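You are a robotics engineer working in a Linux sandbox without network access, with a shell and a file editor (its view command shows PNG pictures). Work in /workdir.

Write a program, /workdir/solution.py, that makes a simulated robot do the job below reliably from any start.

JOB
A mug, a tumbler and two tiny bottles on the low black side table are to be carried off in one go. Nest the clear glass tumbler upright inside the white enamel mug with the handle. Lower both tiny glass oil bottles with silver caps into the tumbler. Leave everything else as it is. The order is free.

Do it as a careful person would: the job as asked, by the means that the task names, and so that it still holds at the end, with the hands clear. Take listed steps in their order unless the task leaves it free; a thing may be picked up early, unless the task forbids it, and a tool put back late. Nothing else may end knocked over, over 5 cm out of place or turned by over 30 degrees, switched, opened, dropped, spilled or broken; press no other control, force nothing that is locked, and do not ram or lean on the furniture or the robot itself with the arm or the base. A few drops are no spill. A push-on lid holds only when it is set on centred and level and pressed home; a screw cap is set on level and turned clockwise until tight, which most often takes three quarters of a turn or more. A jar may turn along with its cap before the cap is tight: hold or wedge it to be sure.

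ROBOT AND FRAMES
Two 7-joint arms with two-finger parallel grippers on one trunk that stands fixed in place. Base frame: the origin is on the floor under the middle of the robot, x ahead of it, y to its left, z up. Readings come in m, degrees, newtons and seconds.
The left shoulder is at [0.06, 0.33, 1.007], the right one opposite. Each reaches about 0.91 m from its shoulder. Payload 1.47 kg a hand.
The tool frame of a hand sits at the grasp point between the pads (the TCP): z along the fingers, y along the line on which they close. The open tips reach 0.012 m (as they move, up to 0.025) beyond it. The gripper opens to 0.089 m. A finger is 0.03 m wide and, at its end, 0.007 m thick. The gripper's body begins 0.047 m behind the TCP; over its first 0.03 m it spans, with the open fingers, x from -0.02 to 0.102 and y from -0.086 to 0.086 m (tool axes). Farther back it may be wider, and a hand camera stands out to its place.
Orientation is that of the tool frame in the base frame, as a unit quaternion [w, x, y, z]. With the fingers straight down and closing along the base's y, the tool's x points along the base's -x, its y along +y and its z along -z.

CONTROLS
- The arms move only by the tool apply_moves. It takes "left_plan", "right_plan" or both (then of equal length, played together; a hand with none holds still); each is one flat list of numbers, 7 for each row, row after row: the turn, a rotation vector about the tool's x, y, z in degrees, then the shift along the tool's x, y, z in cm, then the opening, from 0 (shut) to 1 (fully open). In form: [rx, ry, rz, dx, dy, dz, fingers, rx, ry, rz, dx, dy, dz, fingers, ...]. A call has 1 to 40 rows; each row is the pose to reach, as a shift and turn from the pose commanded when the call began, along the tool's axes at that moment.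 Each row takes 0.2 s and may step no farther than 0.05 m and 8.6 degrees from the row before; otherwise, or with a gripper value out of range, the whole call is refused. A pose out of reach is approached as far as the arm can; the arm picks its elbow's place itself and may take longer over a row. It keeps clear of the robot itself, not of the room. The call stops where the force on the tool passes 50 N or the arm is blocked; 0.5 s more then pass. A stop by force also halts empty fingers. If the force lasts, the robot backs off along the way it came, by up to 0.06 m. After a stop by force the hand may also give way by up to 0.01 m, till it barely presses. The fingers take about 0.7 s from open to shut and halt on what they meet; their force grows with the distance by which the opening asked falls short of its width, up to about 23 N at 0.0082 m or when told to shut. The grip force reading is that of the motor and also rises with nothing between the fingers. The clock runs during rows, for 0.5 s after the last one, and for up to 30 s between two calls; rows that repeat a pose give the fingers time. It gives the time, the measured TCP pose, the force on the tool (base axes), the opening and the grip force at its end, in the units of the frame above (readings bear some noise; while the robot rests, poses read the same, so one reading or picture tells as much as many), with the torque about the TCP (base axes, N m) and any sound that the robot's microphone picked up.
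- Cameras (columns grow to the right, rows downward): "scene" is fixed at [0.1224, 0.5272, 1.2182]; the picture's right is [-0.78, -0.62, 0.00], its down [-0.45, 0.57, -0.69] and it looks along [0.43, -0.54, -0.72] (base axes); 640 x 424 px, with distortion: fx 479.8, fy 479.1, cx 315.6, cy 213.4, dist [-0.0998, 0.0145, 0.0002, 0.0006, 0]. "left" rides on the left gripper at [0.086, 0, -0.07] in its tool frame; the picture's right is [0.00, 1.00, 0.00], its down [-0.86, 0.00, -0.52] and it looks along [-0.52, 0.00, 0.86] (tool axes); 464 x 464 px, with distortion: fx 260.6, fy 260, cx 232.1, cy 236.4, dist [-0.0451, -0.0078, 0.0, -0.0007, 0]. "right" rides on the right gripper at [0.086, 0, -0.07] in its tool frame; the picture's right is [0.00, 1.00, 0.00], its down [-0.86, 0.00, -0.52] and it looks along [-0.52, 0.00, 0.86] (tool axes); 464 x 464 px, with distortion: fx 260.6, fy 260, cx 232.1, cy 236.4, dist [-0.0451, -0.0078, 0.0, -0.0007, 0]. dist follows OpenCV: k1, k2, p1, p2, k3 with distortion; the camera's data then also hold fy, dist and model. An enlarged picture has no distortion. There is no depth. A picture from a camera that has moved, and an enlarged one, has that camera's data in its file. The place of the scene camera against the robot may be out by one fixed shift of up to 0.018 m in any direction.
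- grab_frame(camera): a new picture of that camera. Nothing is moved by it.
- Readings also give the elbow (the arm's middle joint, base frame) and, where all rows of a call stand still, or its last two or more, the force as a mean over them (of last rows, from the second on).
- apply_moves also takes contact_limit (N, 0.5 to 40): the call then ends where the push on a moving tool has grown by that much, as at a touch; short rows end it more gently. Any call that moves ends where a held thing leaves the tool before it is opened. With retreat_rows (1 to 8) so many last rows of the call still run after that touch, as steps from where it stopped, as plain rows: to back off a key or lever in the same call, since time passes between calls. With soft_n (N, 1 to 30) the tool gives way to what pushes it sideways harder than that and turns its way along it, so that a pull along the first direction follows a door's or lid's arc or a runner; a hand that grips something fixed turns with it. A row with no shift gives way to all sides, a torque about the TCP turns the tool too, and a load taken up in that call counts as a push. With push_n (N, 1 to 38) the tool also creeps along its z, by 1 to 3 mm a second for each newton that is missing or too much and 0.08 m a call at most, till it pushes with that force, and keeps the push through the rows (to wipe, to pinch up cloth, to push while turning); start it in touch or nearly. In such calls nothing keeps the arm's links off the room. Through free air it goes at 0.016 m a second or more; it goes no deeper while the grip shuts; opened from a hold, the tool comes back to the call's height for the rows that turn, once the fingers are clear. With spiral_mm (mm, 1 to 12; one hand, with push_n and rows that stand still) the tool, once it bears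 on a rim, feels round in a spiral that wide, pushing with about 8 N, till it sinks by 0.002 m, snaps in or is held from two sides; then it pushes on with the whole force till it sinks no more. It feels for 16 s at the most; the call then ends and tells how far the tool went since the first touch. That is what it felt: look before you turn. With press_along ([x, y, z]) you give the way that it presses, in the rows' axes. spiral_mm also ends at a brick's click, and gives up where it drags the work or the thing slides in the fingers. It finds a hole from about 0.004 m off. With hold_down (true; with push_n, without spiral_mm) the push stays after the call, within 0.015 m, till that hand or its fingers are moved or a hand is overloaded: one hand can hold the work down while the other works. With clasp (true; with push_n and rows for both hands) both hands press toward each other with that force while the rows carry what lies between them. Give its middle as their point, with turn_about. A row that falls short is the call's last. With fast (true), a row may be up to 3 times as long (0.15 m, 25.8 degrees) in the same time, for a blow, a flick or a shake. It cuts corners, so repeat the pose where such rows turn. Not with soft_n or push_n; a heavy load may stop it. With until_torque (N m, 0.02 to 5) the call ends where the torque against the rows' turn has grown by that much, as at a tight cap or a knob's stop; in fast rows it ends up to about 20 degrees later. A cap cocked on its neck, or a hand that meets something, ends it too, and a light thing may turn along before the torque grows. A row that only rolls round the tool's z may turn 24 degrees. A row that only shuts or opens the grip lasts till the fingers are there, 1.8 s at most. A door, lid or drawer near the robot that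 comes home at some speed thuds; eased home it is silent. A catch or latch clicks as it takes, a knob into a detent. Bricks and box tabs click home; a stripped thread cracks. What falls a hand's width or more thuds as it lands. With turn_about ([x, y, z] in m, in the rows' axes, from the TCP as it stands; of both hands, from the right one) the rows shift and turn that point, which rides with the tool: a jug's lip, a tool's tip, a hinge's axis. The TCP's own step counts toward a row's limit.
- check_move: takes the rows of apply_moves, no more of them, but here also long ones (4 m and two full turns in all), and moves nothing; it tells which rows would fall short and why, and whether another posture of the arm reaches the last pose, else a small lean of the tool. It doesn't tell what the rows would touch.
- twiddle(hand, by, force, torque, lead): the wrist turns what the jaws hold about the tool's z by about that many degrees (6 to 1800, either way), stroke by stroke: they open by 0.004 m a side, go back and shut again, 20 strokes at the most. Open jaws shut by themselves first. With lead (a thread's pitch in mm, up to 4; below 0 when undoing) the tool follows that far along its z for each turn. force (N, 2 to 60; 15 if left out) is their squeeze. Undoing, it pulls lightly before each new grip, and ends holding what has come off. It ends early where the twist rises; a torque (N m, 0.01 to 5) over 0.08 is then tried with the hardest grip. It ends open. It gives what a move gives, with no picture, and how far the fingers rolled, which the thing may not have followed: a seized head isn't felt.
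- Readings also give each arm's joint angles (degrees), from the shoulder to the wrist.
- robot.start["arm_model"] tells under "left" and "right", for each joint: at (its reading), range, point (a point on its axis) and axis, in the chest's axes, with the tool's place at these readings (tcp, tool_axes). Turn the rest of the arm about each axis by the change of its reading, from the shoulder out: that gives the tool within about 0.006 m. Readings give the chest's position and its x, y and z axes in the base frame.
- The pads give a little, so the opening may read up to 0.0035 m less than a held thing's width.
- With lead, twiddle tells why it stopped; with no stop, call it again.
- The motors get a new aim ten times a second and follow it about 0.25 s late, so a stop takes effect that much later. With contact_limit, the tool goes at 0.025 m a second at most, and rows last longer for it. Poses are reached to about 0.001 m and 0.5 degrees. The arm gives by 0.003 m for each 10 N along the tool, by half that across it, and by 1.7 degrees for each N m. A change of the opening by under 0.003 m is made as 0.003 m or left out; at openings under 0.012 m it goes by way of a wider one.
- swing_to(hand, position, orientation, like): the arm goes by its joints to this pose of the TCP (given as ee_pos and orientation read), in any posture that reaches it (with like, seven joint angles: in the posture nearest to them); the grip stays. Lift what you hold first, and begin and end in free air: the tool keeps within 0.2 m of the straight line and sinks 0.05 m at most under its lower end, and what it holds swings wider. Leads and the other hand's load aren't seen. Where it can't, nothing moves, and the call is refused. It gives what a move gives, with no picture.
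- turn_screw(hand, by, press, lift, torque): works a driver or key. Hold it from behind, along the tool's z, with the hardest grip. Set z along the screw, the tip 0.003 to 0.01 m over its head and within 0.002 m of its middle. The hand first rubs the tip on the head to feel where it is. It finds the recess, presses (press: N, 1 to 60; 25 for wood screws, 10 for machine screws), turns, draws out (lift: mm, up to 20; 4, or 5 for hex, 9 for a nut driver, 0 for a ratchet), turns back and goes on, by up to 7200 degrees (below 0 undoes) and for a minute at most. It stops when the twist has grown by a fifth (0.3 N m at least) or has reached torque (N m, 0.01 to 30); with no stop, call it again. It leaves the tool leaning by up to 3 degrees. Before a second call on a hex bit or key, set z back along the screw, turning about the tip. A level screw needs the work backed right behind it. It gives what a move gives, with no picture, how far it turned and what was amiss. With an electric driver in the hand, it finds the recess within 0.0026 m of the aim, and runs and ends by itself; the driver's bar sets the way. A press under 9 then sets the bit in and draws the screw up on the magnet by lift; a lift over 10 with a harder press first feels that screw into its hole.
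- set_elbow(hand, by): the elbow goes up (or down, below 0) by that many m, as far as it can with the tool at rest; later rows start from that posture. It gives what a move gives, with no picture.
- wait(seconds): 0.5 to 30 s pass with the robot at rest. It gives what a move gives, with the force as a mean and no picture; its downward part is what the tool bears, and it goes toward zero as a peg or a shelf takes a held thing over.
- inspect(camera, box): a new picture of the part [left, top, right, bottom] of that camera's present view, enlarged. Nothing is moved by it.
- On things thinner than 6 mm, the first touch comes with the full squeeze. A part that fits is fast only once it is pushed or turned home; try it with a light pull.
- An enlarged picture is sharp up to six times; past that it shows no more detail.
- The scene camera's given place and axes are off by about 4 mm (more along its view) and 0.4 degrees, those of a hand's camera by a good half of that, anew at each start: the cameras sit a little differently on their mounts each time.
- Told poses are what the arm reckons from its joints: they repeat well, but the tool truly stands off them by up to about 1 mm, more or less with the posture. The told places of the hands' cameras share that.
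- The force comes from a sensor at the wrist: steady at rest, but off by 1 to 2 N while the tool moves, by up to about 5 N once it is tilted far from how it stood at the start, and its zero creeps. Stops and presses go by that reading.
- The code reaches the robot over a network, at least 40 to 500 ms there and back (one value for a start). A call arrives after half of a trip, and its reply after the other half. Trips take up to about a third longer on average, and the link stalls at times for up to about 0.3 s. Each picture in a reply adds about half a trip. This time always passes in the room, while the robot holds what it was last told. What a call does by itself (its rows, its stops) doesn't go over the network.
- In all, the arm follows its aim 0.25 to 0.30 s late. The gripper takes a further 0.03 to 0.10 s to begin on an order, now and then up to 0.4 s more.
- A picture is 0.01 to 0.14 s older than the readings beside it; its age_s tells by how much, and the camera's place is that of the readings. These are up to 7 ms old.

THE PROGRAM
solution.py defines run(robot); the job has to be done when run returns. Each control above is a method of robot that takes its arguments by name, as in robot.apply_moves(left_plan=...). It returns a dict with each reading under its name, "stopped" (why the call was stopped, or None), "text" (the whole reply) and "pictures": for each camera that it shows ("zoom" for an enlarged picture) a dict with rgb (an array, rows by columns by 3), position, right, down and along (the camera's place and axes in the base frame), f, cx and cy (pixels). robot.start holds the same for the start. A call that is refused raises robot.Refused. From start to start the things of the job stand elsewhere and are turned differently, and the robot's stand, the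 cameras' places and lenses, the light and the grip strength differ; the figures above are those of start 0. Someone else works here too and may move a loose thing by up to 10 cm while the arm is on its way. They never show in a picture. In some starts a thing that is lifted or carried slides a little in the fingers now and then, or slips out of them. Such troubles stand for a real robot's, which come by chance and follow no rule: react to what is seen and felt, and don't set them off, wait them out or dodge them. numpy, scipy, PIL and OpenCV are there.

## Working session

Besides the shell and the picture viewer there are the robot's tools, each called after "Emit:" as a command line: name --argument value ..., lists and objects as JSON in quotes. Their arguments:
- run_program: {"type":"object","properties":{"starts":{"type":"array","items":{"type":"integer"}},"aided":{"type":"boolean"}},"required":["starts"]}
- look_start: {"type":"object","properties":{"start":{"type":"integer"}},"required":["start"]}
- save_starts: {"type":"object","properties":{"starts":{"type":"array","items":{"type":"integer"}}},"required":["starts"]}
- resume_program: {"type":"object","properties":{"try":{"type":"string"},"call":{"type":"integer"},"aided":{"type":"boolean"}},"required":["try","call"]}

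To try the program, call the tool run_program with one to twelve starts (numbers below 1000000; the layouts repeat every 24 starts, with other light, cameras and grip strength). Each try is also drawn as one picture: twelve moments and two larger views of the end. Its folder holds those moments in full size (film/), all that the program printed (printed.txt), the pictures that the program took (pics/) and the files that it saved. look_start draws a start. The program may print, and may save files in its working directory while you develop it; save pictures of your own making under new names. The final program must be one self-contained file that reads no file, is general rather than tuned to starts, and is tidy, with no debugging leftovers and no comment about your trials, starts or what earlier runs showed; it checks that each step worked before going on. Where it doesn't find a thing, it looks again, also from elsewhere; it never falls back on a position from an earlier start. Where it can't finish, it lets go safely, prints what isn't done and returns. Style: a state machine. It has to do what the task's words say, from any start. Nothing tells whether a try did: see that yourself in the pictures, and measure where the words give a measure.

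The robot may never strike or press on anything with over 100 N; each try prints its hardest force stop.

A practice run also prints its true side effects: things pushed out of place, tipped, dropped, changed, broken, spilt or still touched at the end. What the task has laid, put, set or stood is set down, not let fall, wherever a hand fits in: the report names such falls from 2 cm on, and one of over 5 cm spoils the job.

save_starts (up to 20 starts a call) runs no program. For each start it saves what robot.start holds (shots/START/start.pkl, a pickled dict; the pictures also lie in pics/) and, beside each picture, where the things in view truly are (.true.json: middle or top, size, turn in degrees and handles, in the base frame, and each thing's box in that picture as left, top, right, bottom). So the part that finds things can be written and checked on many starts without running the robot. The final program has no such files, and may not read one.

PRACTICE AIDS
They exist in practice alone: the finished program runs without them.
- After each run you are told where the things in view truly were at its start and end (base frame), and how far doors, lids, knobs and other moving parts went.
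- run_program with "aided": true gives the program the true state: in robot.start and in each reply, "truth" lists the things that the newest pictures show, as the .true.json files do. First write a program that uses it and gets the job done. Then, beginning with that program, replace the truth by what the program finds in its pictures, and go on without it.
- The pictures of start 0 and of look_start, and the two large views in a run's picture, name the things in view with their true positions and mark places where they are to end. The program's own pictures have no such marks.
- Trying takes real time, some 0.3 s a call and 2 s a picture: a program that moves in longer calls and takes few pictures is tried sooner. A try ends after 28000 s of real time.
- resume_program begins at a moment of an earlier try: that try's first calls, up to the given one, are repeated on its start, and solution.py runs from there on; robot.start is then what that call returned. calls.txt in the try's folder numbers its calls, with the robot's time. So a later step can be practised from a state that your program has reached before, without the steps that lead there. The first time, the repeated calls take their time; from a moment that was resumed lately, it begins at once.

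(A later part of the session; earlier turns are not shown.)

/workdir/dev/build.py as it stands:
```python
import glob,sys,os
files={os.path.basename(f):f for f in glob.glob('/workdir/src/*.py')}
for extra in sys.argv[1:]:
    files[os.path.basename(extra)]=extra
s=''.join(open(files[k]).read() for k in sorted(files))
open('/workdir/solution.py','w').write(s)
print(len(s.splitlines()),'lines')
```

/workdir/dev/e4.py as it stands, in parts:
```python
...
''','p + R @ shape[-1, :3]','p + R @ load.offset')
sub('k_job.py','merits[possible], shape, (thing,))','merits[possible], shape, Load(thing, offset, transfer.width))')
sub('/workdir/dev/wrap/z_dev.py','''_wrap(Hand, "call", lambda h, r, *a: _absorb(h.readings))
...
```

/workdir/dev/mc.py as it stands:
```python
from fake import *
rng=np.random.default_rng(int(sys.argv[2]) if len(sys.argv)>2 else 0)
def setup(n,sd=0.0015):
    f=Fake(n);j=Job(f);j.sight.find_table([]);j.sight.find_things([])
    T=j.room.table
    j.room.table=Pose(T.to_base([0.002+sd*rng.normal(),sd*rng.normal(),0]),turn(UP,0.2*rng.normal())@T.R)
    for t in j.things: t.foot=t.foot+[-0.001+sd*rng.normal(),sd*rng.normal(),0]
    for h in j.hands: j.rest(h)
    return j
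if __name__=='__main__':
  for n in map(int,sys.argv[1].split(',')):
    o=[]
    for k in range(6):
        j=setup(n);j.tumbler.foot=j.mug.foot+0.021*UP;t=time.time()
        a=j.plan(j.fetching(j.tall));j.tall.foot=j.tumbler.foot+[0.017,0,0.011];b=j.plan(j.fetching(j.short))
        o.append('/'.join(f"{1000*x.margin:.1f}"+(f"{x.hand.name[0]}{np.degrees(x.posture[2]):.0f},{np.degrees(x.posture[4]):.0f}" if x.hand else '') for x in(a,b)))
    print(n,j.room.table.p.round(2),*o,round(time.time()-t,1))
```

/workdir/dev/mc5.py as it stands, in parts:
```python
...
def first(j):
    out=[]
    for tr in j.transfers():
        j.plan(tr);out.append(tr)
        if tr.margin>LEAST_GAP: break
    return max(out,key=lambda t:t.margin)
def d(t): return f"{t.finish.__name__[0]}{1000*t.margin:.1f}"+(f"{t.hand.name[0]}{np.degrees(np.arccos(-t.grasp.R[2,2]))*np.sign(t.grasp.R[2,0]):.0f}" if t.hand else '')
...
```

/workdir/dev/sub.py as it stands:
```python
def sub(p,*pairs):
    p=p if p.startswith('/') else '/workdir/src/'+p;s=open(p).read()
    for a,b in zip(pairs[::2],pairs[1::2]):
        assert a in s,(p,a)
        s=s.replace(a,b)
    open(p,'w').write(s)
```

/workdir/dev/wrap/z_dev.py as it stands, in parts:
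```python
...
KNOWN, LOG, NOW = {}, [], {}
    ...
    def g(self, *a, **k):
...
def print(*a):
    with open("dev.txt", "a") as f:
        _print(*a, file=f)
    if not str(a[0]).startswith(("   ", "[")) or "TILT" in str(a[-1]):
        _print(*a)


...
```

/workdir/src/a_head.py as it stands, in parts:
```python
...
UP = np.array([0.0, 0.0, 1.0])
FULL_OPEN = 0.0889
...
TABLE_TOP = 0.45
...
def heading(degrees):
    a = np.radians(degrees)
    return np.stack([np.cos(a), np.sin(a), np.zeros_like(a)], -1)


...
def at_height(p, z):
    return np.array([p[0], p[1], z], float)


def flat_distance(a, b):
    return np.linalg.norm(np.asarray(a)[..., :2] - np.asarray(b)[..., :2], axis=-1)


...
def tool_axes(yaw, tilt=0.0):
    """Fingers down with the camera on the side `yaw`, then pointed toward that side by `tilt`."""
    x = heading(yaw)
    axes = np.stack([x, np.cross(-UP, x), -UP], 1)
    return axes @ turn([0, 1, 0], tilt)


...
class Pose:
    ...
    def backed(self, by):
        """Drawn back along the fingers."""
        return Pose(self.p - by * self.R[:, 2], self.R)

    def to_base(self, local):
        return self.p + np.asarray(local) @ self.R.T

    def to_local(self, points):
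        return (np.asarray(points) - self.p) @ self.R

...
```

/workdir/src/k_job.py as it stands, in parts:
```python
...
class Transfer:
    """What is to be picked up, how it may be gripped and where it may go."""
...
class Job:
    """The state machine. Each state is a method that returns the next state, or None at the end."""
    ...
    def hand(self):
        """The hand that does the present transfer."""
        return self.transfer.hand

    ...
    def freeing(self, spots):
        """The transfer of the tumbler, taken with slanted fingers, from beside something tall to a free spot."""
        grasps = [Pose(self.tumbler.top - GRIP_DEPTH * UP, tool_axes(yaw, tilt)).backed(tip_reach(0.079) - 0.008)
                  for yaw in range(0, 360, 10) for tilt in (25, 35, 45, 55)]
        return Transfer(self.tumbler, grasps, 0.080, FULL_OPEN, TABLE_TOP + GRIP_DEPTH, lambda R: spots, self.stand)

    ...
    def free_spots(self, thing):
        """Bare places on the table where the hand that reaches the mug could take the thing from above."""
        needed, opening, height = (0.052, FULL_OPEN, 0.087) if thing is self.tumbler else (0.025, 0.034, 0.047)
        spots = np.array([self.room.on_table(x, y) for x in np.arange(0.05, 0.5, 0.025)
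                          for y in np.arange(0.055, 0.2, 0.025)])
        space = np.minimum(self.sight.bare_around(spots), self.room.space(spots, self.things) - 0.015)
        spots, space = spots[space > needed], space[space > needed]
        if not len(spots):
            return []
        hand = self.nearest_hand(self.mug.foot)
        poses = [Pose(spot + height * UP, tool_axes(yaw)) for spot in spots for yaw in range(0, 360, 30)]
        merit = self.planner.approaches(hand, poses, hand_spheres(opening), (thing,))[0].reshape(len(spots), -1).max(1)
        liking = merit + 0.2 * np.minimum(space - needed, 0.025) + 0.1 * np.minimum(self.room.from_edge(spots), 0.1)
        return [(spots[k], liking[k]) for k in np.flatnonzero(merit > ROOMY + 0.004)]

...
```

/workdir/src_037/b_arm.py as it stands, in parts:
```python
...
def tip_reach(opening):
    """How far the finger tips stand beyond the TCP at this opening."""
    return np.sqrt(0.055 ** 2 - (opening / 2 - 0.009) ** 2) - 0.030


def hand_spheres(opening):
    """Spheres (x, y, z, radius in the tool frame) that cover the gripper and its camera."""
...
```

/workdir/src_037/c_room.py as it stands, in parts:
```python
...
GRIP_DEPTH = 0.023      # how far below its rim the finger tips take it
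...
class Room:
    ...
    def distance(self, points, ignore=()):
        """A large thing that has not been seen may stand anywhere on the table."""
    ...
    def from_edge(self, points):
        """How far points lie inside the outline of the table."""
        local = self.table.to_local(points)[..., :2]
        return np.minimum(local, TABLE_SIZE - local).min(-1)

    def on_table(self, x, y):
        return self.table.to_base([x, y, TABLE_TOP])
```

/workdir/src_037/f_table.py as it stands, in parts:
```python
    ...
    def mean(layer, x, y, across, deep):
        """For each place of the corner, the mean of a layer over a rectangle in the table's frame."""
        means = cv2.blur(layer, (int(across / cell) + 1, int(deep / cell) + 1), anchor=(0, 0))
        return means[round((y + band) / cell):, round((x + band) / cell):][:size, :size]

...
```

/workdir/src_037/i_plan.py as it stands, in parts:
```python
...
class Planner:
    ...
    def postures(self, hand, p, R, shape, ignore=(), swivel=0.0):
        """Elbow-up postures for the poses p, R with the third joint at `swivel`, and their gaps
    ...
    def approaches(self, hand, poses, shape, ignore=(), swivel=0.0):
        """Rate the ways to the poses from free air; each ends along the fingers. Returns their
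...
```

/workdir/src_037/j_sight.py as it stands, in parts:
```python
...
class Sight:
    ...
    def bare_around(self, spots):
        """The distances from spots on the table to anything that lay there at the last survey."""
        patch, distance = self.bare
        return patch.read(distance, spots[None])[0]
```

```bash
cd /workdir/dev; cat > g1.py <<'E'
from mc import *
import mc
cases=[(2,(0.278,0.114)),(7,(0.28,0.109)),(9,(0.427,0.11)),(9,(0.384,0.042)),(20,(0.292,0.056)),(18,(0.30,0.048)),(17,(0.276,0.1)),(9,(0.418,0.131))]
for n,xy in cases:
    j=setup(n,0.0);j.tumbler.foot=j.room.on_table(*xy);print('case',n,xy,flat_distance(j.tumbler.foot,j.sight.tube.foot).round(3))
    for tilt in (-45,-35,-25,18,25,35,45,55,65,75):
        yaws=np.arange(0,360,5)
        gr=[Pose(j.tumbler.top-GRIP_DEPTH*UP,tool_axes(y,tilt)).backed(tip_reach(0.079)-0.008) for y in yaws]
        p,R=np.array([g.p for g in gr]),np.array([g.R for g in gr]);o=[]
        sh=hand_spheres(FULL_OPEN)
        hg=np.array([(j.room.distance(g.to_base(sh[:,:3]),(j.tumbler,))-sh[:,3]).min() for g in gr])
        for h in j.hands:
            G=np.array([j.planner.postures(h,p,R,sh,(j.tumbler,),sw)[1] for sw in(0,.4,-.4,.75,-.75)]).max(0)
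            M=np.array([j.planner.approaches(h,gr,sh,(j.tumbler,),sw)[0] for sw in(0,.4,-.4,.75,-.75)]).max(0)
            o.append(f"{h.name[0]} gap {1000*G.max():.1f}@{yaws[G.argmax()]} merit {1000*M.max():.1f}@{yaws[M.argmax()]}")
        print(f'  tilt {tilt} hand-only {1000*hg.max():.1f}@{yaws[hg.argmax()]}',*o,sep=' | ')
E
export OMP_NUM_THREADS=1 OPENBLAS_NUM_THREADS=1; time python3 g1.py
```

```text
case 2 (0.278, 0.114) 0.072
  tilt -45 hand-only 36.7@125 | l gap 32.8@130 merit 18.8@145 | r gap 36.7@125 merit 20.0@125
  tilt -35 hand-only 38.0@120 | l gap 38.0@120 merit 18.7@145 | r gap 38.0@120 merit 20.0@115
  tilt -25 hand-only 19.4@120 | l gap 19.4@120 merit 19.4@120 | r gap 19.4@120 merit 19.4@120
  tilt 18 hand-only -2.9@350 | l gap -2.8@350 merit -inf@0 | r gap -2.8@350 merit -inf@0
  tilt 25 hand-only -3.8@250 | l gap -3.8@250 merit -inf@0 | r gap -3.8@350 merit -inf@0
  tilt 35 hand-only 0.2@255 | l gap 0.2@255 merit -inf@0 | r gap -0.5@345 merit -inf@0
  tilt 45 hand-only 12.0@335 | l gap 12.0@335 merit 12.0@335 | r gap 12.0@335 merit 12.0@335
  tilt 55 hand-only 32.2@300 | l gap 32.0@310 merit 20.0@305 | r gap 32.0@310 merit 17.7@320
  tilt 65 hand-only 39.1@305 | l gap 27.2@320 merit 0.3@265 | r gap 29.7@315 merit 13.5@320
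  tilt 75 hand-only 33.0@315 | l gap 10.9@260 merit -inf@0 | r gap 25.0@325 merit 4.1@325
case 7 (0.28, 0.109) 0.068
  tilt -45 hand-only 36.6@125 | l gap 33.4@130 merit 18.9@145 | r gap 36.6@125 merit 20.0@125
  tilt -35 hand-only 35.7@125 | l gap 35.7@125 merit 19.3@145 | r gap 35.7@125 merit 20.0@115
  tilt -25 hand-only 15.8@125 | l gap 15.8@125 merit 15.8@125 | r gap 15.8@125 merit 15.8@125
  tilt 18 hand-only -5.8@355 | l gap -5.8@355 merit -inf@0 | r gap -5.8@355 merit -inf@0
  tilt 25 hand-only -6.0@255 | l gap -6.0@255 merit -inf@0 | r gap -6.0@255 merit -inf@0
  tilt 35 hand-only -3.3@260 | l gap -3.3@260 merit -inf@0 | r gap -3.5@350 merit -inf@0
  tilt 45 hand-only 8.6@340 | l gap 8.6@340 merit 8.6@340 | r gap 8.6@340 merit 8.6@340
  tilt 55 hand-only 28.6@305 | l gap 28.6@305 merit 20.0@305 | r gap 28.6@305 merit 17.6@315
  tilt 65 hand-only 38.9@305 | l gap 27.6@320 merit -2.7@270 | r gap 32.1@315 merit 14.4@320
  tilt 75 hand-only 33.6@315 | l gap 4.7@260 merit -inf@0 | r gap 25.8@325 merit 3.8@325
case 9 (0.427, 0.11) 0.081
  tilt -45 hand-only -6.5@255 | l gap -10.2@235 merit -inf@0 | r gap -6.5@255 merit -inf@0
  tilt -35 hand-only -3.6@260 | l gap -10.1@240 merit -inf@0 | r gap -3.6@260 merit -inf@0
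  tilt -25 hand-only 2.3@275 | l gap -7.6@250 merit -inf@0 | r gap 2.3@275 merit 0.4@275
  tilt 18 hand-only 3.0@95 | l gap -4.6@80 merit -inf@0 | r gap 3.0@95 merit 0.3@95
  tilt 25 hand-only 2.3@95 | l gap -7.6@70 merit -inf@0 | r gap 2.3@95 merit 0.4@95
  tilt 35 hand-only -3.6@80 | l gap -10.1@60 merit -inf@0 | r gap -3.6@80 merit -inf@0
  tilt 45 hand-only -6.5@75 | l gap -10.2@55 merit -inf@0 | r gap -6.5@75 merit -inf@0
  tilt 55 hand-only -6.2@70 | l gap -16.3@45 merit -inf@0 | r gap -6.2@70 merit -inf@0
  tilt 65 hand-only -5.4@70 | l gap -18.6@40 merit -inf@0 | r gap -5.4@70 merit -inf@0
  tilt 75 hand-only -4.5@70 | l gap -21.8@35 merit -inf@0 | r gap -14.5@70 merit -inf@0
case 9 (0.384, 0.042) 0.064
  tilt -45 hand-only 33.4@260 | l gap 26.5@250 merit 18.6@240 | r gap 33.4@260 merit 20.0@245
  tilt -35 hand-only 32.0@260 | l gap 32.0@260 merit 20.0@245 | r gap 32.0@260 merit 20.0@245
  tilt -25 hand-only 11.8@260 | l gap 11.8@260 merit 11.8@260 | r gap 11.8@260 merit 11.8@260
  tilt 18 hand-only -8.8@30 | l gap -8.8@30 merit -inf@0 | r gap -8.8@30 merit -inf@0
  tilt 25 hand-only -8.9@130 | l gap -9.1@30 merit -inf@0 | r gap -8.9@130 merit -inf@0
  tilt 35 hand-only -7.2@35 | l gap -7.2@35 merit -inf@0 | r gap -7.2@35 merit -inf@0
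  tilt 45 hand-only 4.7@45 | l gap 4.7@45 merit 4.7@45 | r gap 4.7@45 merit 4.7@45
  tilt 55 hand-only 24.6@80 | l gap 19.9@60 merit 13.2@60 | r gap 24.6@80 merit 20.0@65
  tilt 65 hand-only 35.7@80 | l gap 13.2@50 merit 7.1@50 | r gap 34.0@80 merit 20.0@60
  tilt 75 hand-only 37.0@80 | l gap 10.8@45 merit 1.9@45 | r gap 34.0@75 merit 11.8@85
case 20 (0.292, 0.056) 0.068
  tilt -45 hand-only 12.7@140 | l gap 0.8@215 merit -inf@0 | r gap 8.5@135 merit 4.2@130
  tilt -35 hand-only 23.9@155 | l gap 15.2@195 merit 4.7@205 | r gap 23.9@155 merit 15.8@145
  tilt -25 hand-only 15.9@170 | l gap 15.9@170 merit 15.9@170 | r gap 15.9@170 merit 15.9@170
  tilt 18 hand-only -5.7@40 | l gap -5.7@40 merit -inf@0 | r gap -5.7@40 merit -inf@0
  tilt 25 hand-only -5.9@300 | l gap -5.9@300 merit -inf@0 | r gap -5.9@300 merit -inf@0
  tilt 35 hand-only -3.2@305 | l gap -3.2@305 merit -inf@0 | r gap -3.2@305 merit -inf@0
  tilt 45 hand-only 8.6@320 | l gap 0.8@35 merit -inf@0 | r gap 8.5@315 merit -4.4@310
  tilt 55 hand-only 8.9@315 | l gap -9.0@295 merit -inf@0 | r gap -6.1@305 merit -inf@0
  tilt 65 hand-only 7.3@310 | l gap -15.1@60 merit -inf@0 | r gap -19.2@70 merit -inf@0
  tilt 75 hand-only 4.8@305 | l gap -13.7@60 merit -inf@0 | r gap -18.6@70 merit -inf@0
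case 18 (0.3, 0.048) 0.068
  tilt -45 hand-only 21.4@200 | l gap 21.4@200 merit 8.9@215 | r gap 20.5@160 merit 8.1@145
  tilt -35 hand-only 35.3@180 | l gap 32.3@185 merit 20.0@195 | r gap 35.3@180 merit 20.0@165
  tilt -25 hand-only 15.4@180 | l gap 15.4@180 merit 15.4@180 | r gap 15.4@180 merit 15.4@185
  tilt 18 hand-only -6.0@50 | l gap -6.0@50 merit -inf@0 | r gap -6.0@50 merit -inf@0
  tilt 25 hand-only -6.4@310 | l gap -6.4@310 merit -inf@0 | r gap -6.4@310 merit -inf@0
  tilt 35 hand-only -3.6@315 | l gap -3.6@315 merit -inf@0 | r gap -3.6@315 merit -inf@0
  tilt 45 hand-only 8.2@35 | l gap 8.2@35 merit -0.6@35 | r gap 8.1@330 merit 0.2@325
  tilt 55 hand-only 10.5@30 | l gap 10.5@30 merit -inf@0 | r gap 9.4@325 merit -inf@0
  tilt 65 hand-only 7.6@40 | l gap 3.5@45 merit -inf@0 | r gap -1.5@310 merit -inf@0
  tilt 75 hand-only 5.2@45 | l gap 0.7@50 merit -inf@0 | r gap -7.0@60 merit -inf@0
case 17 (0.276, 0.1) 0.071
  tilt -45 hand-only 37.9@135 | l gap 29.1@120 merit 16.8@110 | r gap 9.4@170 merit -inf@0
  tilt -35 hand-only 37.0@135 | l gap 34.1@130 merit 15.7@130 | r gap 12.5@165 merit 8.2@165
  tilt -25 hand-only 18.9@135 | l gap 18.9@135 merit 18.9@135 | r gap 15.9@160 merit 11.3@160
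  tilt 18 hand-only -4.0@265 | l gap -4.0@265 merit -inf@0 | r gap -5.3@5 merit -inf@0
  tilt 25 hand-only -4.8@5 | l gap -4.8@5 merit -inf@0 | r gap -4.8@5 merit -inf@0
  tilt 35 hand-only -0.0@0 | l gap -1.1@265 merit -inf@0 | r gap -0.0@0 merit -inf@0
  tilt 45 hand-only 11.5@280 | l gap 11.5@280 merit 5.6@305 | r gap 9.4@350 merit -inf@0
  tilt 55 hand-only 31.7@315 | l gap 26.3@295 merit 1.7@290 | r gap 2.6@355 merit -inf@0
  tilt 65 hand-only 40.3@315 | l gap 23.7@290 merit -2.3@275 | r gap -10.8@20 merit -inf@0
  tilt 75 hand-only 39.3@310 | l gap 0.9@265 merit -inf@0 | r gap -30.0@15 merit -inf@0
case 9 (0.418, 0.131) 0.078
  tilt -45 hand-only -10.1@255 | l gap -16.5@75 merit -inf@0 | r gap -10.1@255 merit -inf@0
  tilt -35 hand-only -6.6@40 | l gap -16.2@70 merit -inf@0 | r gap -9.9@265 merit -inf@0
  tilt -25 hand-only -3.6@40 | l gap -12.6@60 merit -inf@0 | r gap -9.3@270 merit -inf@0
  tilt 18 hand-only 1.4@210 | l gap -8.8@230 merit -inf@0 | r gap -14.3@85 merit -inf@0
  tilt 25 hand-only -1.6@215 | l gap -12.6@240 merit -inf@0 | r gap -9.3@90 merit -inf@0
  tilt 35 hand-only -6.6@220 | l gap -16.2@250 merit -inf@0 | r gap -9.9@85 merit -inf@0
  tilt 45 hand-only -10.1@75 | l gap -16.5@255 merit -inf@0 | r gap -10.1@75 merit -inf@0
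  tilt 55 hand-only -10.2@70 | l gap -17.9@260 merit -inf@0 | r gap -10.2@70 merit -inf@0
  tilt 65 hand-only -10.1@70 | l gap -25.1@270 merit -inf@0 | r gap -21.6@75 merit -inf@0
  tilt 75 hand-only -9.9@70 | l gap -28.4@275 merit -inf@0 | r gap -22.8@75 merit -inf@0
real	1m0.469s
user	0m59.086s
sys	0m0.119s
```

```bash
cd /workdir/dev; cat > e.py <<'E'
from sub import sub
sub('k_job.py','''for tilt in (25, 35, 45, 55)]
        return Transfer(self.tumbler''','''for tilt in (-30, -25, -18, 18, 45, 55)]
        return Transfer(self.tumbler''',
'''        space = np.minimum(self.sight.bare_around(spots), self.room.space(spots, self.things) - 0.015)
''','''        others = [other for other in self.things if other is not self.tumbler]
        space = np.minimum(self.sight.bare_around(spots), self.room.space(spots, others) - 0.015)
''')
E
PYTHONPATH=. python3 e.py
cat > mc6.py <<'E'
from mc5 import *
def one(a):
    n,k=a;mc.rng=r=np.random.default_rng(100*k+n+7)
    j=setup(n);b=j.tumbler;t0=time.time()
    while 1:
        f=j.sight.tube.foot+r.uniform(0.064,0.078)*heading(r.uniform(0,360))
        if (j.room.space(f,[t for t in j.things if t is not b])>0.038 and j.room.from_edge(f)>0.038): b.foot=f;break
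    s=f"{n}/{k} {j.room.table.to_local(b.foot)[:2].round(3)} tube {flat_distance(b.foot,j.sight.tube.foot):.3f} "
    t=first(j);s+=d(t)
    if t.hand and t.finish.__name__=='stand':
        b.foot=at_height(t.way[-1].to_base(t.grasp.to_local(b.foot)),TABLE_TOP);t=first(j);s+=f' {j.room.table.to_local(b.foot)[:2].round(3)} '+d(t)
    return s+f' {time.time()-t0:.0f}s',t.hand is not None and t.finish.__name__=='enter',t.margin
if __name__=='__main__':
    with Pool(2) as p: R=p.map(one,[(n,k) for n in (0,1,3,5,6,9,10,18) for k in range(1,8)],1)
    for s,ok,m in R: print(s,'' if ok else '  <<<')
    print(np.mean([ok for _,ok,_ in R]))
E
export OMP_NUM_THREADS=1 OPENBLAS_NUM_THREADS=1; time python3 mc6.py
```

```text
0/1 [0.284 0.145] tube 0.078 e6.0l-12 2s 
0/2 [0.395 0.15 ] tube 0.069 e-inf 1s   <<<
0/3 [0.418 0.083] tube 0.074 s0.9r-18 [0.225 0.18 ] e17.4l0 20s 
0/4 [0.282 0.092] tube 0.065 s3.2l55 [0.25  0.155] e14.0l0 34s 
0/5 [0.388 0.148] tube 0.068 e-inf 1s   <<<
0/6 [0.389 0.048] tube 0.068 s4.3l-25 [0.225 0.055] e12.6l0 39s 
0/7 [0.415 0.093] tube 0.069 s4.8r-25 [0.225 0.055] e10.8l0 8s 
1/1 [0.306 0.152] tube 0.069 s9.7l-30 [0.25 0.18] e20.0l0 4s 
1/2 [0.412 0.063] tube 0.074 e3.6l-12 2s 
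1/3 [0.399 0.059] tube 0.066 s5.9r-30 [0.45  0.055] e8.9l0 31s 
1/4 [0.403 0.154] tube 0.076 e4.8l-12 2s 
1/5 [0.3   0.158] tube 0.074 e3.4l-12 2s 
1/6 [0.283 0.114] tube 0.066 s7.1l55 [0.25 0.18] e20.0l0 4s 
1/7 [0.282 0.071] tube 0.069 s5.3r-30 [0.225 0.105] e20.0l0 34s 
3/1 [0.279 0.069] tube 0.073 s10.1r-25 [0.25 0.18] e20.0l0 8s 
3/2 [0.277 0.092] tube 0.074 e2.6r-12 1s 
3/3 [0.409 0.124] tube 0.069 e-inf 1s   <<<
3/4 [0.347 0.17 ] tube 0.072 e-inf 1s   <<<
3/5 [0.323 0.171] tube 0.075 s10.2l-30 [0.25 0.18] e20.0l0 6s 
3/6 [0.27  0.105] tube 0.077 e5.8r-12 1s 
3/7 [0.288 0.07 ] tube 0.064 s5.5r55 [0.25 0.18] e20.0l0 31s 
5/1 [0.321 0.161] tube 0.071 s9.2l-30 [0.25 0.18] e20.0l0 5s 
5/2 [0.295 0.043] tube 0.075 e4.6l-12 2s 
5/3 [0.286 0.137] tube 0.068 s4.9r-30 [0.225 0.18 ] e20.0l0 35s 
5/4 [0.363 0.164] tube 0.069 s2.2l-18 [0.25 0.18] e20.0l0 4s 
5/5 [0.419 0.079] tube 0.073 s9.5r-25 [0.45  0.055] e9.5l0 6s 
5/6 [0.406 0.073] tube 0.066 s8.1r-25 [0.45  0.055] e9.1l0 5s 
5/7 [0.405 0.06 ] tube 0.066 s6.1r-30 [0.45  0.055] e10.5l0 32s 
6/1 [0.414 0.073] tube 0.074 e3.4l-12 2s 
6/2 [0.268 0.108] tube 0.078 e5.9l-12 2s 
6/3 [0.284 0.132] tube 0.074 e3.2l-12 1s 
6/4 [0.313 0.167] tube 0.075 e3.4l-12 2s 
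6/5 [0.314 0.154] tube 0.067 s7.8l-30 [0.25 0.18] e20.0l0 4s 
6/6 [0.281 0.062] tube 0.075 e3.8l-12 2s 
6/7 [0.313 0.043] tube 0.067 s6.1r-30 [0.225 0.105] e20.0l0 27s 
9/1 [0.408 0.126] tube 0.068 e-inf 1s   <<<
9/2 [0.342 0.165] tube 0.072 s5.7l-25 [0.25 0.18] e20.0l0 4s 
9/3 [0.283 0.06 ] tube 0.076 e5.7l-12 2s 
9/4 [0.296 0.153] tube 0.073 e2.2l-12 1s 
9/5 [0.394 0.141] tube 0.067 e-inf 1s   <<<
9/6 [0.309 0.046] tube 0.065 s4.7r55 [0.225 0.08 ] e20.0l0 43s 
9/7 [0.416 0.101] tube 0.070 s2.0r-18 [0.45  0.055] e12.0l0 6s 
10/1 [0.292 0.058] tube 0.069 s7.4r-30 [0.25 0.18] e20.0l0 4s 
10/2 [0.42  0.065] tube 0.077 e5.0l-12 2s 
10/3 [0.341 0.163] tube 0.067 s4.9l-30 [0.25 0.18] e20.0l0 4s 
10/4 [0.283 0.133] tube 0.076 e5.6l-12 2s 
10/5 [0.296 0.132] tube 0.066 s7.2l-30 [0.25 0.18] e20.0l0 4s 
10/6 [0.394 0.163] tube 0.077 e2.3l-12 2s 
10/7 [0.424 0.102] tube 0.075 e4.4l-12 2s 
18/1 [0.299 0.138] tube 0.065 s5.5r-30 [0.25 0.18] e20.0l0 34s 
18/2 [0.411 0.117] tube 0.068 e-inf 1s   <<<
18/3 [0.391 0.039] tube 0.070 s7.9r-30 [0.45  0.055] e7.8l0 20s 
18/4 [0.285 0.142] tube 0.076 e4.7l-12 2s 
18/5 [0.294 0.142] tube 0.071 s6.6l-30 [0.25 0.18] e20.0l0 30s 
18/6 [0.414 0.109] tube 0.067 e-inf 1s   <<<
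18/7 [0.277 0.092] tube 0.072 s7.1r-30 [0.25 0.18] e20.0l0 4s 
0.8571428571428571
real	4m45.331s
user	8m49.233s
sys	0m7.294s
```

```bash
cd /workdir/dev; cat wrap/zz_stop.py; cat > wrap/zz_free.py <<'E'


TILTS = [-30, 55, -25, 45, -18, -30]


def _transfers(self):
    if TILTS:
        spots = [s for s in self.free_spots(self.tumbler) if flat_distance(s[0], self.tumbler.foot) > 0.04]
        t = self.freeing(spots)
        t.grasps = [g for g in t.grasps if abs(np.degrees(np.arcsin(g.R[2, 0])) - TILTS[0]) < 1]
        print("   force", TILTS[0], len(t.grasps), len(spots))
        yield t


_ch = Job.choose


def choose(self):
    while TILTS:
        try:
            return _ch(self)
        except Trouble as e:
            print("skip", TILTS.pop(0), e)
    return self.leave


_stand = Job.stand


def stand(self):
    print("   opening", self.hand.opening, "true tumbler", KNOWN["tumbler"])
    TILTS.pop(0)
    return _stand(self)


Job.transfers, Job.choose, Job.stand = _transfers, choose, stand
E
python3 build.py wrap/z_dev.py wrap/zz_free.py
```

```text
_seat = Job.seat


def _stop(job):
    r = _seat(job)
    return lambda: None


_stop.__name__ = "seat"
Job.seat = _stop
1820 lines
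```

Emit:
run_program --starts '[330,317,322,313]' --aided true

```text
start 330: the program ran to its end; ended at 364 s after 220 calls; force stops 0; side effects: none; picture: runs/038_start330/film.png
truly, at the start (base frame, m): tumbler middle [0.323, 0.11, 0.496], turned 44.0 degrees; enamel mug middle [0.385, 0.364, 0.49], turned 135.0 degrees; small oil bottle middle [0.612, -0.046, 0.461], turned -135.0 degrees; small oil bottle middle [0.594, -0.007, 0.47], turned -135.0 degrees; mixer channel one fader middle [0.641, -0.17, 0.786], slid to 0.045 (shut 0.0, open 0.06); mixer channel one mute key middle [0.669, -0.141, 0.793], slid to -0.0 (shut 0.0, open 0.002); mixer channel one pan knob middle [0.688, -0.122, 0.81], turned to -0.0 degrees (shut -135.0, open 135.0); mixer channel two fader middle [0.66, -0.189, 0.786], slid to 0.045 (shut 0.0, open 0.06); mixer channel two mute key middle [0.689, -0.16, 0.793], slid to -0.0 (shut 0.0, open 0.002); mixer channel one bass knob middle [0.711, -0.099, 0.82], turned to -0.0 degrees (shut -135.0, open 135.0); mixer channel two pan knob middle [0.707, -0.142, 0.81], turned to -0.0 degrees (shut -135.0, open 135.0); mixer channel three fader middle [0.649, -0.239, 0.773], slid to -0.0 (shut 0.0, open 0.06); mixer channel three mute key middle [0.708, -0.18, 0.793], slid to -0.0 (shut 0.0, open 0.002); mixer channel two bass knob middle [0.731, -0.118, 0.82], turned to -0.0 degrees (shut -135.0, open 135.0); mixer channel one mid knob middle [0.735, -0.076, 0.83], turned to -0.0 degrees (shut -135.0, open 135.0); mixer channel three pan knob middle [0.727, -0.161, 0.81], turned to -0.0 degrees (shut -135.0, open 135.0)
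truly, at the end (base frame, m): tumbler middle [0.408, 0.164, 0.496], turned 121.0 degrees; enamel mug middle [0.385, 0.364, 0.49], turned 135.0 degrees; small oil bottle middle [0.612, -0.046, 0.461], turned -135.0 degrees; small oil bottle middle [0.594, -0.007, 0.47], turned -135.0 degrees; floor lamp middle [0.205, 0.545, 0.904], turned -45.0 degrees; wall calendar middle [0.663, 0.446, 1.22], its own corners [[0.466, 0.645, 0.777], [0.862, 0.249, 0.777], [0.861, 0.248, 1.662], [0.465, 0.643, 1.662]], 3% lying open; mixer channel three fader middle [0.649, -0.239, 0.773], slid to -0.0 (shut 0.0, open 0.06); mixer channel four fader middle [0.669, -0.258, 0.773], slid to -0.0 (shut 0.0, open 0.06); phone handset middle [0.623, 0.249, 0.586], turned -47.0 degrees
truly, parts that move: mixer channel one fader slides from 0 (shut) to 60 (open) mm: 45 at the start, 45 to 45 on the way, 45 at the end; mixer channel one mute key slides from 0 (shut) to 2 (open) mm: -0 at the start, -0 to -0 on the way, -0 at the end; mixer channel one pan knob turns from -135 (shut) to 135 (open) degrees: -0 at the start, -0 to -0 on the way, -0 at the end; mixer channel two fader slides from 0 (shut) to 60 (open) mm: 45 at the start, 45 to 45 on the way, 45 at the end; mixer channel two mute key slides from 0 (shut) to 2 (open) mm: -0 at the start, -0 to -0 on the way, -0 at the end; mixer channel one bass knob turns from -135 (shut) to 135 (open) degrees: -0 at the start, -0 to -0 on the way, -0 at the end; mixer channel two pan knob turns from -135 (shut) to 135 (open) degrees: -0 at the start, -0 to -0 on the way, -0 at the end; mixer channel three fader slides from 0 (shut) to 60 (open) mm: -0 at the start, -0 to -0 on the way, -0 at the end
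approach: the tumbler is not where it was
The tumbler is nested in the mug and both bottles are in the tumbler.

start 317: the program ran to its end; ended at 367 s after 221 calls; force stops 0; side effects: none; picture: runs/038_start317/film.png
truly, at the start (base frame, m): tumbler middle [0.486, 0.156, 0.496], turned -80.0 degrees; enamel mug middle [0.421, 0.329, 0.49], turned 135.0 degrees; small oil bottle middle [0.647, -0.081, 0.461], turned -135.0 degrees; small oil bottle middle [0.629, -0.042, 0.47], turned -135.0 degrees; mixer channel one fader middle [0.676, -0.205, 0.786], slid to 0.045 (shut 0.0, open 0.06); mixer channel one mute key middle [0.705, -0.176, 0.793], slid to -0.0 (shut 0.0, open 0.002); mixer channel two fader middle [0.695, -0.224, 0.786], slid to 0.045 (shut 0.0, open 0.06); mixer channel one pan knob middle [0.723, -0.158, 0.81], turned to -0.0 degrees (shut -135.0, open 135.0); mixer channel two mute key middle [0.724, -0.196, 0.793], slid to -0.0 (shut 0.0, open 0.002); mixer channel one bass knob middle [0.747, -0.134, 0.82], turned to -0.0 degrees (shut -135.0, open 135.0); mixer channel two pan knob middle [0.743, -0.177, 0.81], turned to -0.0 degrees (shut -135.0, open 135.0); wire head massager middle [0.691, -0.005, 0.585], turned -135.0 degrees; mixer channel one mid knob middle [0.77, -0.111, 0.83], turned to -0.0 degrees (shut -135.0, open 135.0); hand cream tube middle [0.507, 0.017, 0.553], turned -75.0 degrees; mixer channel one treble knob middle [0.793, -0.088, 0.841], turned to -0.0 degrees (shut -135.0, open 135.0); oil bottle cap middle [0.629, -0.042, 0.495], turned -135.0 degrees
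truly, at the end (base frame, m): tumbler middle [0.512, 0.126, 0.496], turned -137.0 degrees; enamel mug middle [0.421, 0.329, 0.49], turned 135.0 degrees; small oil bottle middle [0.647, -0.081, 0.461], turned -135.0 degrees; small oil bottle middle [0.629, -0.042, 0.47], turned -135.0 degrees; floor lamp middle [0.24, 0.509, 0.904], turned -45.0 degrees; wall calendar middle [0.698, 0.41, 1.22], its own corners [[0.501, 0.609, 0.777], [0.897, 0.213, 0.777], [0.896, 0.212, 1.662], [0.5, 0.608, 1.662]], 3% lying open
truly, parts that move: mixer channel one fader slides from 0 (shut) to 60 (open) mm: 45 at the start, 45 to 45 on the way, 45 at the end; mixer channel one mute key slides from 0 (shut) to 2 (open) mm: -0 at the start, -0 to -0 on the way, -0 at the end; mixer channel two fader slides from 0 (shut) to 60 (open) mm: 45 at the start, 45 to 45 on the way, 45 at the end; mixer channel one pan knob turns from -135 (shut) to 135 (open) degrees: -0 at the start, -0 to -0 on the way, -0 at the end; mixer channel two mute key slides from 0 (shut) to 2 (open) mm: -0 at the start, -0 to -0 on the way, -0 at the end; mixer channel one bass knob turns from -135 (shut) to 135 (open) degrees: -0 at the start, -0 to -0 on the way, -0 at the end; mixer channel two pan knob turns from -135 (shut) to 135 (open) degrees: -0 at the start, -0 to -0 on the way, -0 at the end; mixer channel one mid knob turns from -135 (shut) to 135 (open) degrees: -0 at the start, -0 to -0 on the way, -0 at the end
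approach: the tumbler is not where it was
The tumbler is nested in the mug and both bottles are in the tumbler.

start 322: the program ran to its end; ended at 372 s after 239 calls; force stops 0; side effects: none; picture: runs/038_start322/film.png
truly, at the start (base frame, m): tumbler middle [0.266, 0.17, 0.496], turned 121.0 degrees; enamel mug middle [0.35, 0.4, 0.49], turned 135.0 degrees; small oil bottle middle [0.576, -0.01, 0.461], turned -135.0 degrees; small oil bottle middle [0.559, 0.028, 0.47], turned -135.0 degrees; mixer channel one pan knob middle [0.653, -0.087, 0.81], turned to -0.0 degrees (shut -135.0, open 135.0); mixer channel two pan knob middle [0.672, -0.106, 0.81], turned to -0.0 degrees (shut -135.0, open 135.0); wire head massager middle [0.62, 0.066, 0.585], turned -135.0 degrees; mixer channel three pan knob middle [0.691, -0.126, 0.81], turned to -0.0 degrees (shut -135.0, open 135.0); mixer channel three fader middle [0.614, -0.204, 0.773], slid to -0.0 (shut 0.0, open 0.06); bag of cashews middle [0.528, 0.42, 0.503]; phone handset middle [0.587, 0.284, 0.586], turned -47.0 degrees; hand cream tube middle [0.437, 0.088, 0.553], turned -75.0 degrees; drive case lid middle [0.533, 0.42, 0.485], turned to -0.0 degrees (shut 0.0, open 110.0); oil bottle cap middle [0.559, 0.028, 0.495], turned -135.0 degrees; drive case middle [0.534, 0.421, 0.464], turned -42.0 degrees; floor lamp middle [0.17, 0.58, 0.904], turned -45.0 degrees
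truly, at the end (base frame, m): tumbler middle [0.368, 0.232, 0.496], turned 90.0 degrees; enamel mug middle [0.35, 0.4, 0.49], turned 135.0 degrees; small oil bottle middle [0.576, -0.01, 0.461], turned -135.0 degrees; small oil bottle middle [0.559, 0.028, 0.47], turned -135.0 degrees; floor lamp middle [0.17, 0.58, 0.904], turned -45.0 degrees; wall calendar middle [0.628, 0.481, 1.22], its own corners [[0.431, 0.68, 0.777], [0.827, 0.284, 0.777], [0.826, 0.283, 1.662], [0.43, 0.679, 1.662]], 3% lying open; phone handset middle [0.587, 0.284, 0.586], turned -47.0 degrees; mixer channel three fader middle [0.614, -0.204, 0.773], slid to -0.0 (shut 0.0, open 0.06); mixer channel four fader middle [0.633, -0.223, 0.773], slid to -0.0 (shut 0.0, open 0.06); mixer channel five fader middle [0.653, -0.242, 0.773], slid to -0.0 (shut 0.0, open 0.06); mixer channel six fader middle [0.672, -0.262, 0.773], slid to -0.0 (shut 0.0, open 0.06)
truly, parts that move: mixer channel one pan knob turns from -135 (shut) to 135 (open) degrees: -0 at the start, -0 to -0 on the way, -0 at the end; mixer channel two pan knob turns from -135 (shut) to 135 (open) degrees: -0 at the start, -0 to -0 on the way, -0 at the end; mixer channel three pan knob turns from -135 (shut) to 135 (open) degrees: -0 at the start, -0 to -0 on the way, -0 at the end; mixer channel three fader slides from 0 (shut) to 60 (open) mm: -0 at the start, -0 to -0 on the way, -0 at the end; drive case lid turns from 0 (shut) to 110 (open) degrees: -0 at the start, -0 to -0 on the way, -0 at the end; desk phone three key slides from 0 (shut) to 2 (open) mm: -0 at the start, -0 to -0 on the way, -0 at the end; desk phone six key slides from 0 (shut) to 2 (open) mm: -0 at the start, -0 to -0 on the way, -0 at the end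; mixer channel one bass knob turns from -135 (shut) to 135 (open) degrees: -0 at the start, -0 to -0 on the way, -0 at the end
approach: the tumbler is not where it was
The tumbler is nested in the mug and both bottles are in the tumbler.

start 313: the program ran to its end; ended at 253 s after 110 calls; force stops 0; side effects: none; picture: runs/038_start313/film.png
truly, at the start (base frame, m): tumbler middle [0.397, 0.197, 0.496], turned 56.0 degrees; enamel mug middle [0.421, 0.47, 0.49], turned 135.0 degrees; small oil bottle middle [0.647, 0.06, 0.461], turned -135.0 degrees; small oil bottle middle [0.629, 0.099, 0.47], turned -135.0 degrees; mixer channel one fader middle [0.676, -0.064, 0.786], slid to 0.045 (shut 0.0, open 0.06); mixer channel two fader middle [0.695, -0.083, 0.786], slid to 0.045 (shut 0.0, open 0.06); mixer channel one mute key middle [0.705, -0.035, 0.793], slid to -0.0 (shut 0.0, open 0.002); mixer channel three fader middle [0.684, -0.133, 0.773], slid to -0.0 (shut 0.0, open 0.06); mixer channel one pan knob middle [0.723, -0.016, 0.81], turned to -0.0 degrees (shut -135.0, open 135.0); mixer channel two mute key middle [0.724, -0.054, 0.793], slid to -0.0 (shut 0.0, open 0.002); mixer channel four fader middle [0.704, -0.152, 0.773], slid to -0.0 (shut 0.0, open 0.06); mixer channel two pan knob middle [0.743, -0.036, 0.81], turned to -0.0 degrees (shut -135.0, open 135.0); mixer channel three mute key middle [0.744, -0.074, 0.793], slid to -0.0 (shut 0.0, open 0.002); mixer channel one bass knob middle [0.747, 0.007, 0.82], turned to -0.0 degrees (shut -135.0, open 135.0); mixer channel three pan knob middle [0.762, -0.055, 0.81], turned to -0.0 degrees (shut -135.0, open 135.0); mixer channel five fader middle [0.723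, -0.172, 0.773], slid to -0.0 (shut 0.0, open 0.06)
truly, at the end (base frame, m): tumbler middle [0.55, 0.056, 0.496], turned -61.0 degrees; enamel mug middle [0.421, 0.47, 0.49], turned 135.0 degrees; small oil bottle middle [0.647, 0.06, 0.461], turned -135.0 degrees; small oil bottle middle [0.629, 0.099, 0.47], turned -135.0 degrees; floor lamp middle [0.24, 0.651, 0.904], turned -45.0 degrees
truly, parts that move: mixer channel one fader slides from 0 (shut) to 60 (open) mm: 45 at the start, 45 to 45 on the way, 45 at the end; mixer channel two fader slides from 0 (shut) to 60 (open) mm: 45 at the start, 45 to 45 on the way, 45 at the end; mixer channel one mute key slides from 0 (shut) to 2 (open) mm: -0 at the start, -0 to -0 on the way, -0 at the end; mixer channel three fader slides from 0 (shut) to 60 (open) mm: -0 at the start, -0 to -0 on the way, -0 at the end; mixer channel one pan knob turns from -135 (shut) to 135 (open) degrees: -0 at the start, -0 to -0 on the way, -0 at the end; mixer channel two mute key slides from 0 (shut) to 2 (open) mm: -0 at the start, -0 to -0 on the way, -0 at the end; mixer channel four fader slides from 0 (shut) to 60 (open) mm: -0 at the start, -0 to -0 on the way, -0 at the end; mixer channel two pan knob turns from -135 (shut) to 135 (open) degrees: -0 at the start, -0 to -0 on the way, -0 at the end
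approach: the tumbler is not where it was
skip -25 no hand can take the tumbler to where it belongs
skip 45 no hand can take the tumbler to where it belongs
skip -18 no hand can take the tumbler to where it belongs
skip -30 no hand can take the tumbler to where it belongs
The tumbler is nested in the mug and both bottles are in the tumbler.
```

```bash
cd /workdir/runs; for s in 330 317 322 313; do echo "== $s"; cut -c1-170 038_start$s/dev.txt; done
```

```text
== 330
   table [0.157 0.221 0.   ] -43.8
   survey mug [-1  2  0] tumbler [1 2 0] tall bottle [-2  0  0] short bottle [-1 -1  0] tube [  0   2 -26] massager [ 1 -1  0]
   force -30 36 11
[46] plan tumbler stand right 0.02 145 30 [ 67  63   1  75 -18  69 -22]
   confirm True tumbler [ 1 -2  0] 0.31
   opening 0.0785 true tumbler (array([0.423, 0.181, 0.473]), 0, 104.0)
   let go tumbler [0.2259 0.1565 0.4499] true [0.2241 0.155  0.45  ]
   confirm True tumbler [0 0 0] 0.22
   force 55 36 4
[101] plan tumbler stand left 0.007 -15 55 [-14  71  -4 123 -68 -63 -14]
   confirm True tumbler [ 1 -1  0] 0.45
   opening 0.0793 true tumbler (array([0.477, 0.163, 0.45 ]), 1, 102.0)
   let go tumbler [0.2761 0.181  0.4733] true [0.2743 0.1798 0.45  ]
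   confirm True tumbler [0 0 0] 0.43
   force -25 36 8
[140] plan tumbler stand right 0.02 195 25 [ 57  64   2  76 -38  46 -64]
   confirm True tumbler [3 1 0] 0.25
   opening 0.078 true tumbler (array([0.44 , 0.199, 0.473]), 1, 117.0)
   let go tumbler [0.2253 0.1805 0.45  ] true [0.2226 0.179  0.45  ]
   confirm True tumbler [2 0 0] 0.27
   force 45 36 5
[191] plan tumbler stand left 0.0148 -15 45 [-13  61  -5 139 -63 -56 -22]
   confirm True tumbler [1 0 0] 0.42
   opening 0.078 true tumbler (array([0.478, 0.163, 0.472]), 0, 132.0)
   let go tumbler [0.2754 0.1796 0.4501] true [0.2757 0.1798 0.45  ]
   confirm True tumbler [1 0 0] 0.44
   force -18 36 8
[236] plan tumbler stand left 0.02 115 18 [ 25  40  -8 123  54  29  38]
   confirm False tumbler [-41  51   0] 0.07
approach: the tumbler is not where it was
   survey mug [-1  2  0] tumbler [ 2 -1  0] tall bottle [-2  0  0] short bottle [-3  1  0] tube [ -2   4 -26] massager [ 1 -1  0]
   force -18 36 17
[289] plan tumbler stand left 0.0045 135 18 [ 23  38  -3 128  68  21  45]
   confirm True tumbler [1 2 0] 0.39
   opening 0.0793 true tumbler (array([0.442, 0.196, 0.45 ]), 1, 120.0)
   let go tumbler [0.2229 0.1779 0.4719] true [0.2248 0.1783 0.45  ]
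   confirm True tumbler [0 1 0] 0.36
   force -30 36 11
[321] plan tumbler stand left 0.02 105 30 [ 12  41  -6 122  51  42  21]
   confirm True tumbler [-1 -1  0] 0.42
   opening 0.0793 true tumbler (array([0.409, 0.164, 0.473]), 0, 121.0)
   let go tumbler [0.2256 0.1307 0.45  ] true [0.2248 0.1316 0.45  ]
   confirm True tumbler [2 1 0] 0.42
The tumbler is nested in the mug and both bottles are in the tumbler.
== 317
   table [0.193 0.195 0.   ] -45.0
   survey mug [-1  1  0] tumbler [ 1 -1  0] tall bottle [1 0 0] short bottle [-2  1  0] tube [ -1   0 -26] massager [-2  2  0]
   force -30 36 8
[45] plan tumbler stand right 0.02 -125 30 [ 50  55   2  96 -77  21 -68]
   confirm True tumbler [0 0 0] 0.27
   opening 0.0792 true tumbler (array([0.405, 0.09 , 0.473]), 0, -95.0)
   let go tumbler [0.2237 0.0794 0.45  ] true [0.2257 0.08   0.45  ]
   confirm True tumbler [-2  1  0] 0.31
   force 55 36 3
[94] plan tumbler stand left 0.0119 -75 55 [ -15   57   28  121   43   39 -155]
   confirm True tumbler [0 0 0] 0.43
   opening 0.0772 true tumbler (array([0.351, 0.107, 0.473]), 0, -110.0)
   let go tumbler [0.1744 0.055  0.4502] true [0.1747 0.0548 0.45  ]
   confirm True tumbler [1 1 0] 0.42
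   force -25 36 5
[139] plan tumbler stand right 0.0106 -15 25 [ 55  45  -5 113  68  29  48]
   confirm True tumbler [1 1 0] 0.35
   opening 0.0772 true tumbler (array([0.389, 0.072, 0.473]), 0, -111.0)
   let go tumbler [0.2258 0.0547 0.4499] true [0.2263 0.0553 0.45  ]
   confirm True tumbler [-1 -1  0] 0.35
   force 45 36 3
[184] plan tumbler stand left 0.02 -35 45 [  7  61  -5 136 -64 -55 -19]
   confirm True tumbler [-1  0  0] 0.42
   opening 0.0784 true tumbler (array([0.352, 0.108, 0.473]), 0, -110.0)
   let go tumbler [0.175  0.0547 0.4499] true [0.1754 0.0555 0.45  ]
   confirm True tumbler [-1  0  0] 0.42
   force -18 36 5
[226] plan tumbler stand right 0.02 -115 18 [ 49  43   6 118 -76  14 -74]
   confirm False tumbler [-65  18   0] 0.12
approach: the tumbler is not where it was
   survey mug [0 0 0] tumbler [1 0 0] tall bottle [-2  3  0] short bottle [-2  3  0] tube [ -1   0 -26] massager [-2  2  0]
   force -18 36 6
[280] plan tumbler stand right 0.02 225 18 [ 45  46   7 112 -62  21 -73]
   confirm True tumbler [-1  1  0] 0.37
   opening 0.0788 true tumbler (array([0.477, 0.16 , 0.473]), 1, -109.0)
   let go tumbler [0.226  0.1808 0.4501] true [0.2276 0.1804 0.45  ]
   confirm True tumbler [-3  1  0] 0.38
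   force -30 36 3
[322] plan tumbler stand right 0.02 225 30 [ 53  56   3  93 -68  28 -65]
   confirm True tumbler [-1  1  0] 0.24
   opening 0.0788 true tumbler (array([0.512, 0.127, 0.471]), 0, -139.0)
   let go tumbler [0.2742 0.1797 0.4505] true [0.2756 0.1802 0.45  ]
   confirm True tumbler [-3  1  0] 0.26
The tumbler is nested in the mug and both bottles are in the tumbler.
== 322
   table [0.122 0.266 0.   ] -45.0
   survey mug [-1  1  0] tumbler [0 0 0] tall bottle [0 2 0] short bottle [0 1 0] tube [ -2   1 -26] massager [1 2 0]
   force -30 36 13
[45] plan tumbler stand right 0.02 -5 30 [ 58  42  -4 122  77  32  33]
   confirm True tumbler [-1  2  0] 0.35
   opening 0.0792 true tumbler (array([0.371, 0.232, 0.473]), 0, 136.0)
   let go tumbler [0.2    0.1555 0.4503] true [0.2024 0.1545 0.45  ]
   confirm True tumbler [-2  4  0] 0.35
   force 55 36 8
[94] plan tumbler stand left 0.0057 -85 55 [ -36   60   26  111    9   59 -151]
   confirm False tumbler [27 88  0] 0.1
approach: the tumbler is not where it was
   survey mug [-1  1  0] tumbler [ 0 -1  0] tall bottle [1 1 0] short bottle [-1  1  0] tube [  0  -1 -26] massager [1 2 0]
   force 55 36 7
[147] plan tumbler stand left 0.0092 -75 55 [ -26   54   23  125   34   45 -159]
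   confirm True tumbler [0 0 0] 0.45
   opening 0.0777 true tumbler (array([0.369, 0.234, 0.472]), 0, 120.0)
   let go tumbler [0.1988 0.1561 0.45  ] true [0.1989 0.1566 0.45  ]
   confirm True tumbler [-1  0  0] 0.43
   force -25 36 4
[188] plan tumbler stand right 0.02 -105 25 [ 59  55   3  97 -68  16 -85]
   confirm True tumbler [2 2 0] 0.25
   opening 0.0792 true tumbler (array([0.42 , 0.215, 0.471]), 0, 90.0)
   let go tumbler [0.25   0.1796 0.45  ] true [0.2484 0.1778 0.45  ]
   confirm True tumbler [3 1 0] 0.27
   force 45 36 4
[232] plan tumbler stand left 0.0013 -65 45 [ -32   48   30  133   36   30 -153]
   confirm True tumbler [0 0 0] 0.41
   opening 0.0783 true tumbler (array([0.369, 0.233, 0.472]), 1, 75.0)
   let go tumbler [0.2001 0.155  0.4499] true [0.2003 0.1552 0.45  ]
   confirm True tumbler [-1  0  0] 0.38
   force -18 36 4
[279] plan tumbler stand right 0.02 -125 18 [ 62  57   2  91 -39  27 -92]
   confirm True tumbler [3 2 0] 0.3
   opening 0.0792 true tumbler (array([0.421, 0.214, 0.471]), 0, 60.0)
   let go tumbler [0.2515 0.1803 0.4501] true [0.2491 0.1785 0.45  ]
   confirm True tumbler [0 1 0] 0.28
   force -30 36 4
[326] plan tumbler stand right 0.02 215 30 [ 64  62   2  81 -52  41 -64]
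   confirm True tumbler [1 0 0] 0.22
   opening 0.0788 true tumbler (array([0.368, 0.232, 0.472]), 0, 90.0)
   let go tumbler [0.1986 0.1543 0.4503] true [0.1989 0.1538 0.45  ]
   confirm True tumbler [2 1 0] 0.22
The tumbler is nested in the mug and both bottles are in the tumbler.
== 313
   table [0.195 0.334 0.   ] -45.0
   survey mug [0 1 0] tumbler [1 1 0] tall bottle [-2  1  0] short bottle [-1  0  0] tube [ -2   6 -26] massager [-1  0  0]
   force -30 36 7
[51] plan tumbler stand left 0.0145 -85 30 [ 31  34   4 139 -84  32 -14]
   confirm False tumbler [-46 -56   0] 0.14
approach: the tumbler is not where it was
   survey mug [-1  0  0] tumbler [1 0 0] tall bottle [0 1 0] short bottle [-3  0  0] tube [ -2   2 -26] massager [-1  0  0]
   force -30 36 2
[108] plan tumbler stand left 0.0036 115 30 [-33  44  27 128  16  28  44]
   confirm True tumbler [1 1 0] 0.42
   opening 0.0793 true tumbler (array([0.444, 0.34 , 0.473]), 0, -46.0)
   let go tumbler [0.1755 0.1803 0.45  ] true [0.1752 0.1795 0.45  ]
   confirm True tumbler [ 1 -1  0] 0.39
   force 55 36 1
[162] plan tumbler stand left -0.0026 105 55 [ -43   79   50  147 -130  114  169]
   confirm True tumbler [0 0 0] 0.35
   opening 0.078 true tumbler (array([0.549, 0.056, 0.473]), 0, -62.0)
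   let go tumbler [0.4496 0.055  0.4503] true [0.4502 0.0543 0.45  ]
   confirm True tumbler [0 1 0] 0.4
   force -25 36 1
skip -25 no hand can take the tumbler to where it belongs
   force 45 36 1
skip 45 no hand can take the tumbler to where it belongs
   force -18 36 1
skip -18 no hand can take the tumbler to where it belongs
   force -30 36 1
skip -30 no hand can take the tumbler to where it belongs
The tumbler is nested in the mug and both bottles are in the tumbler.
```

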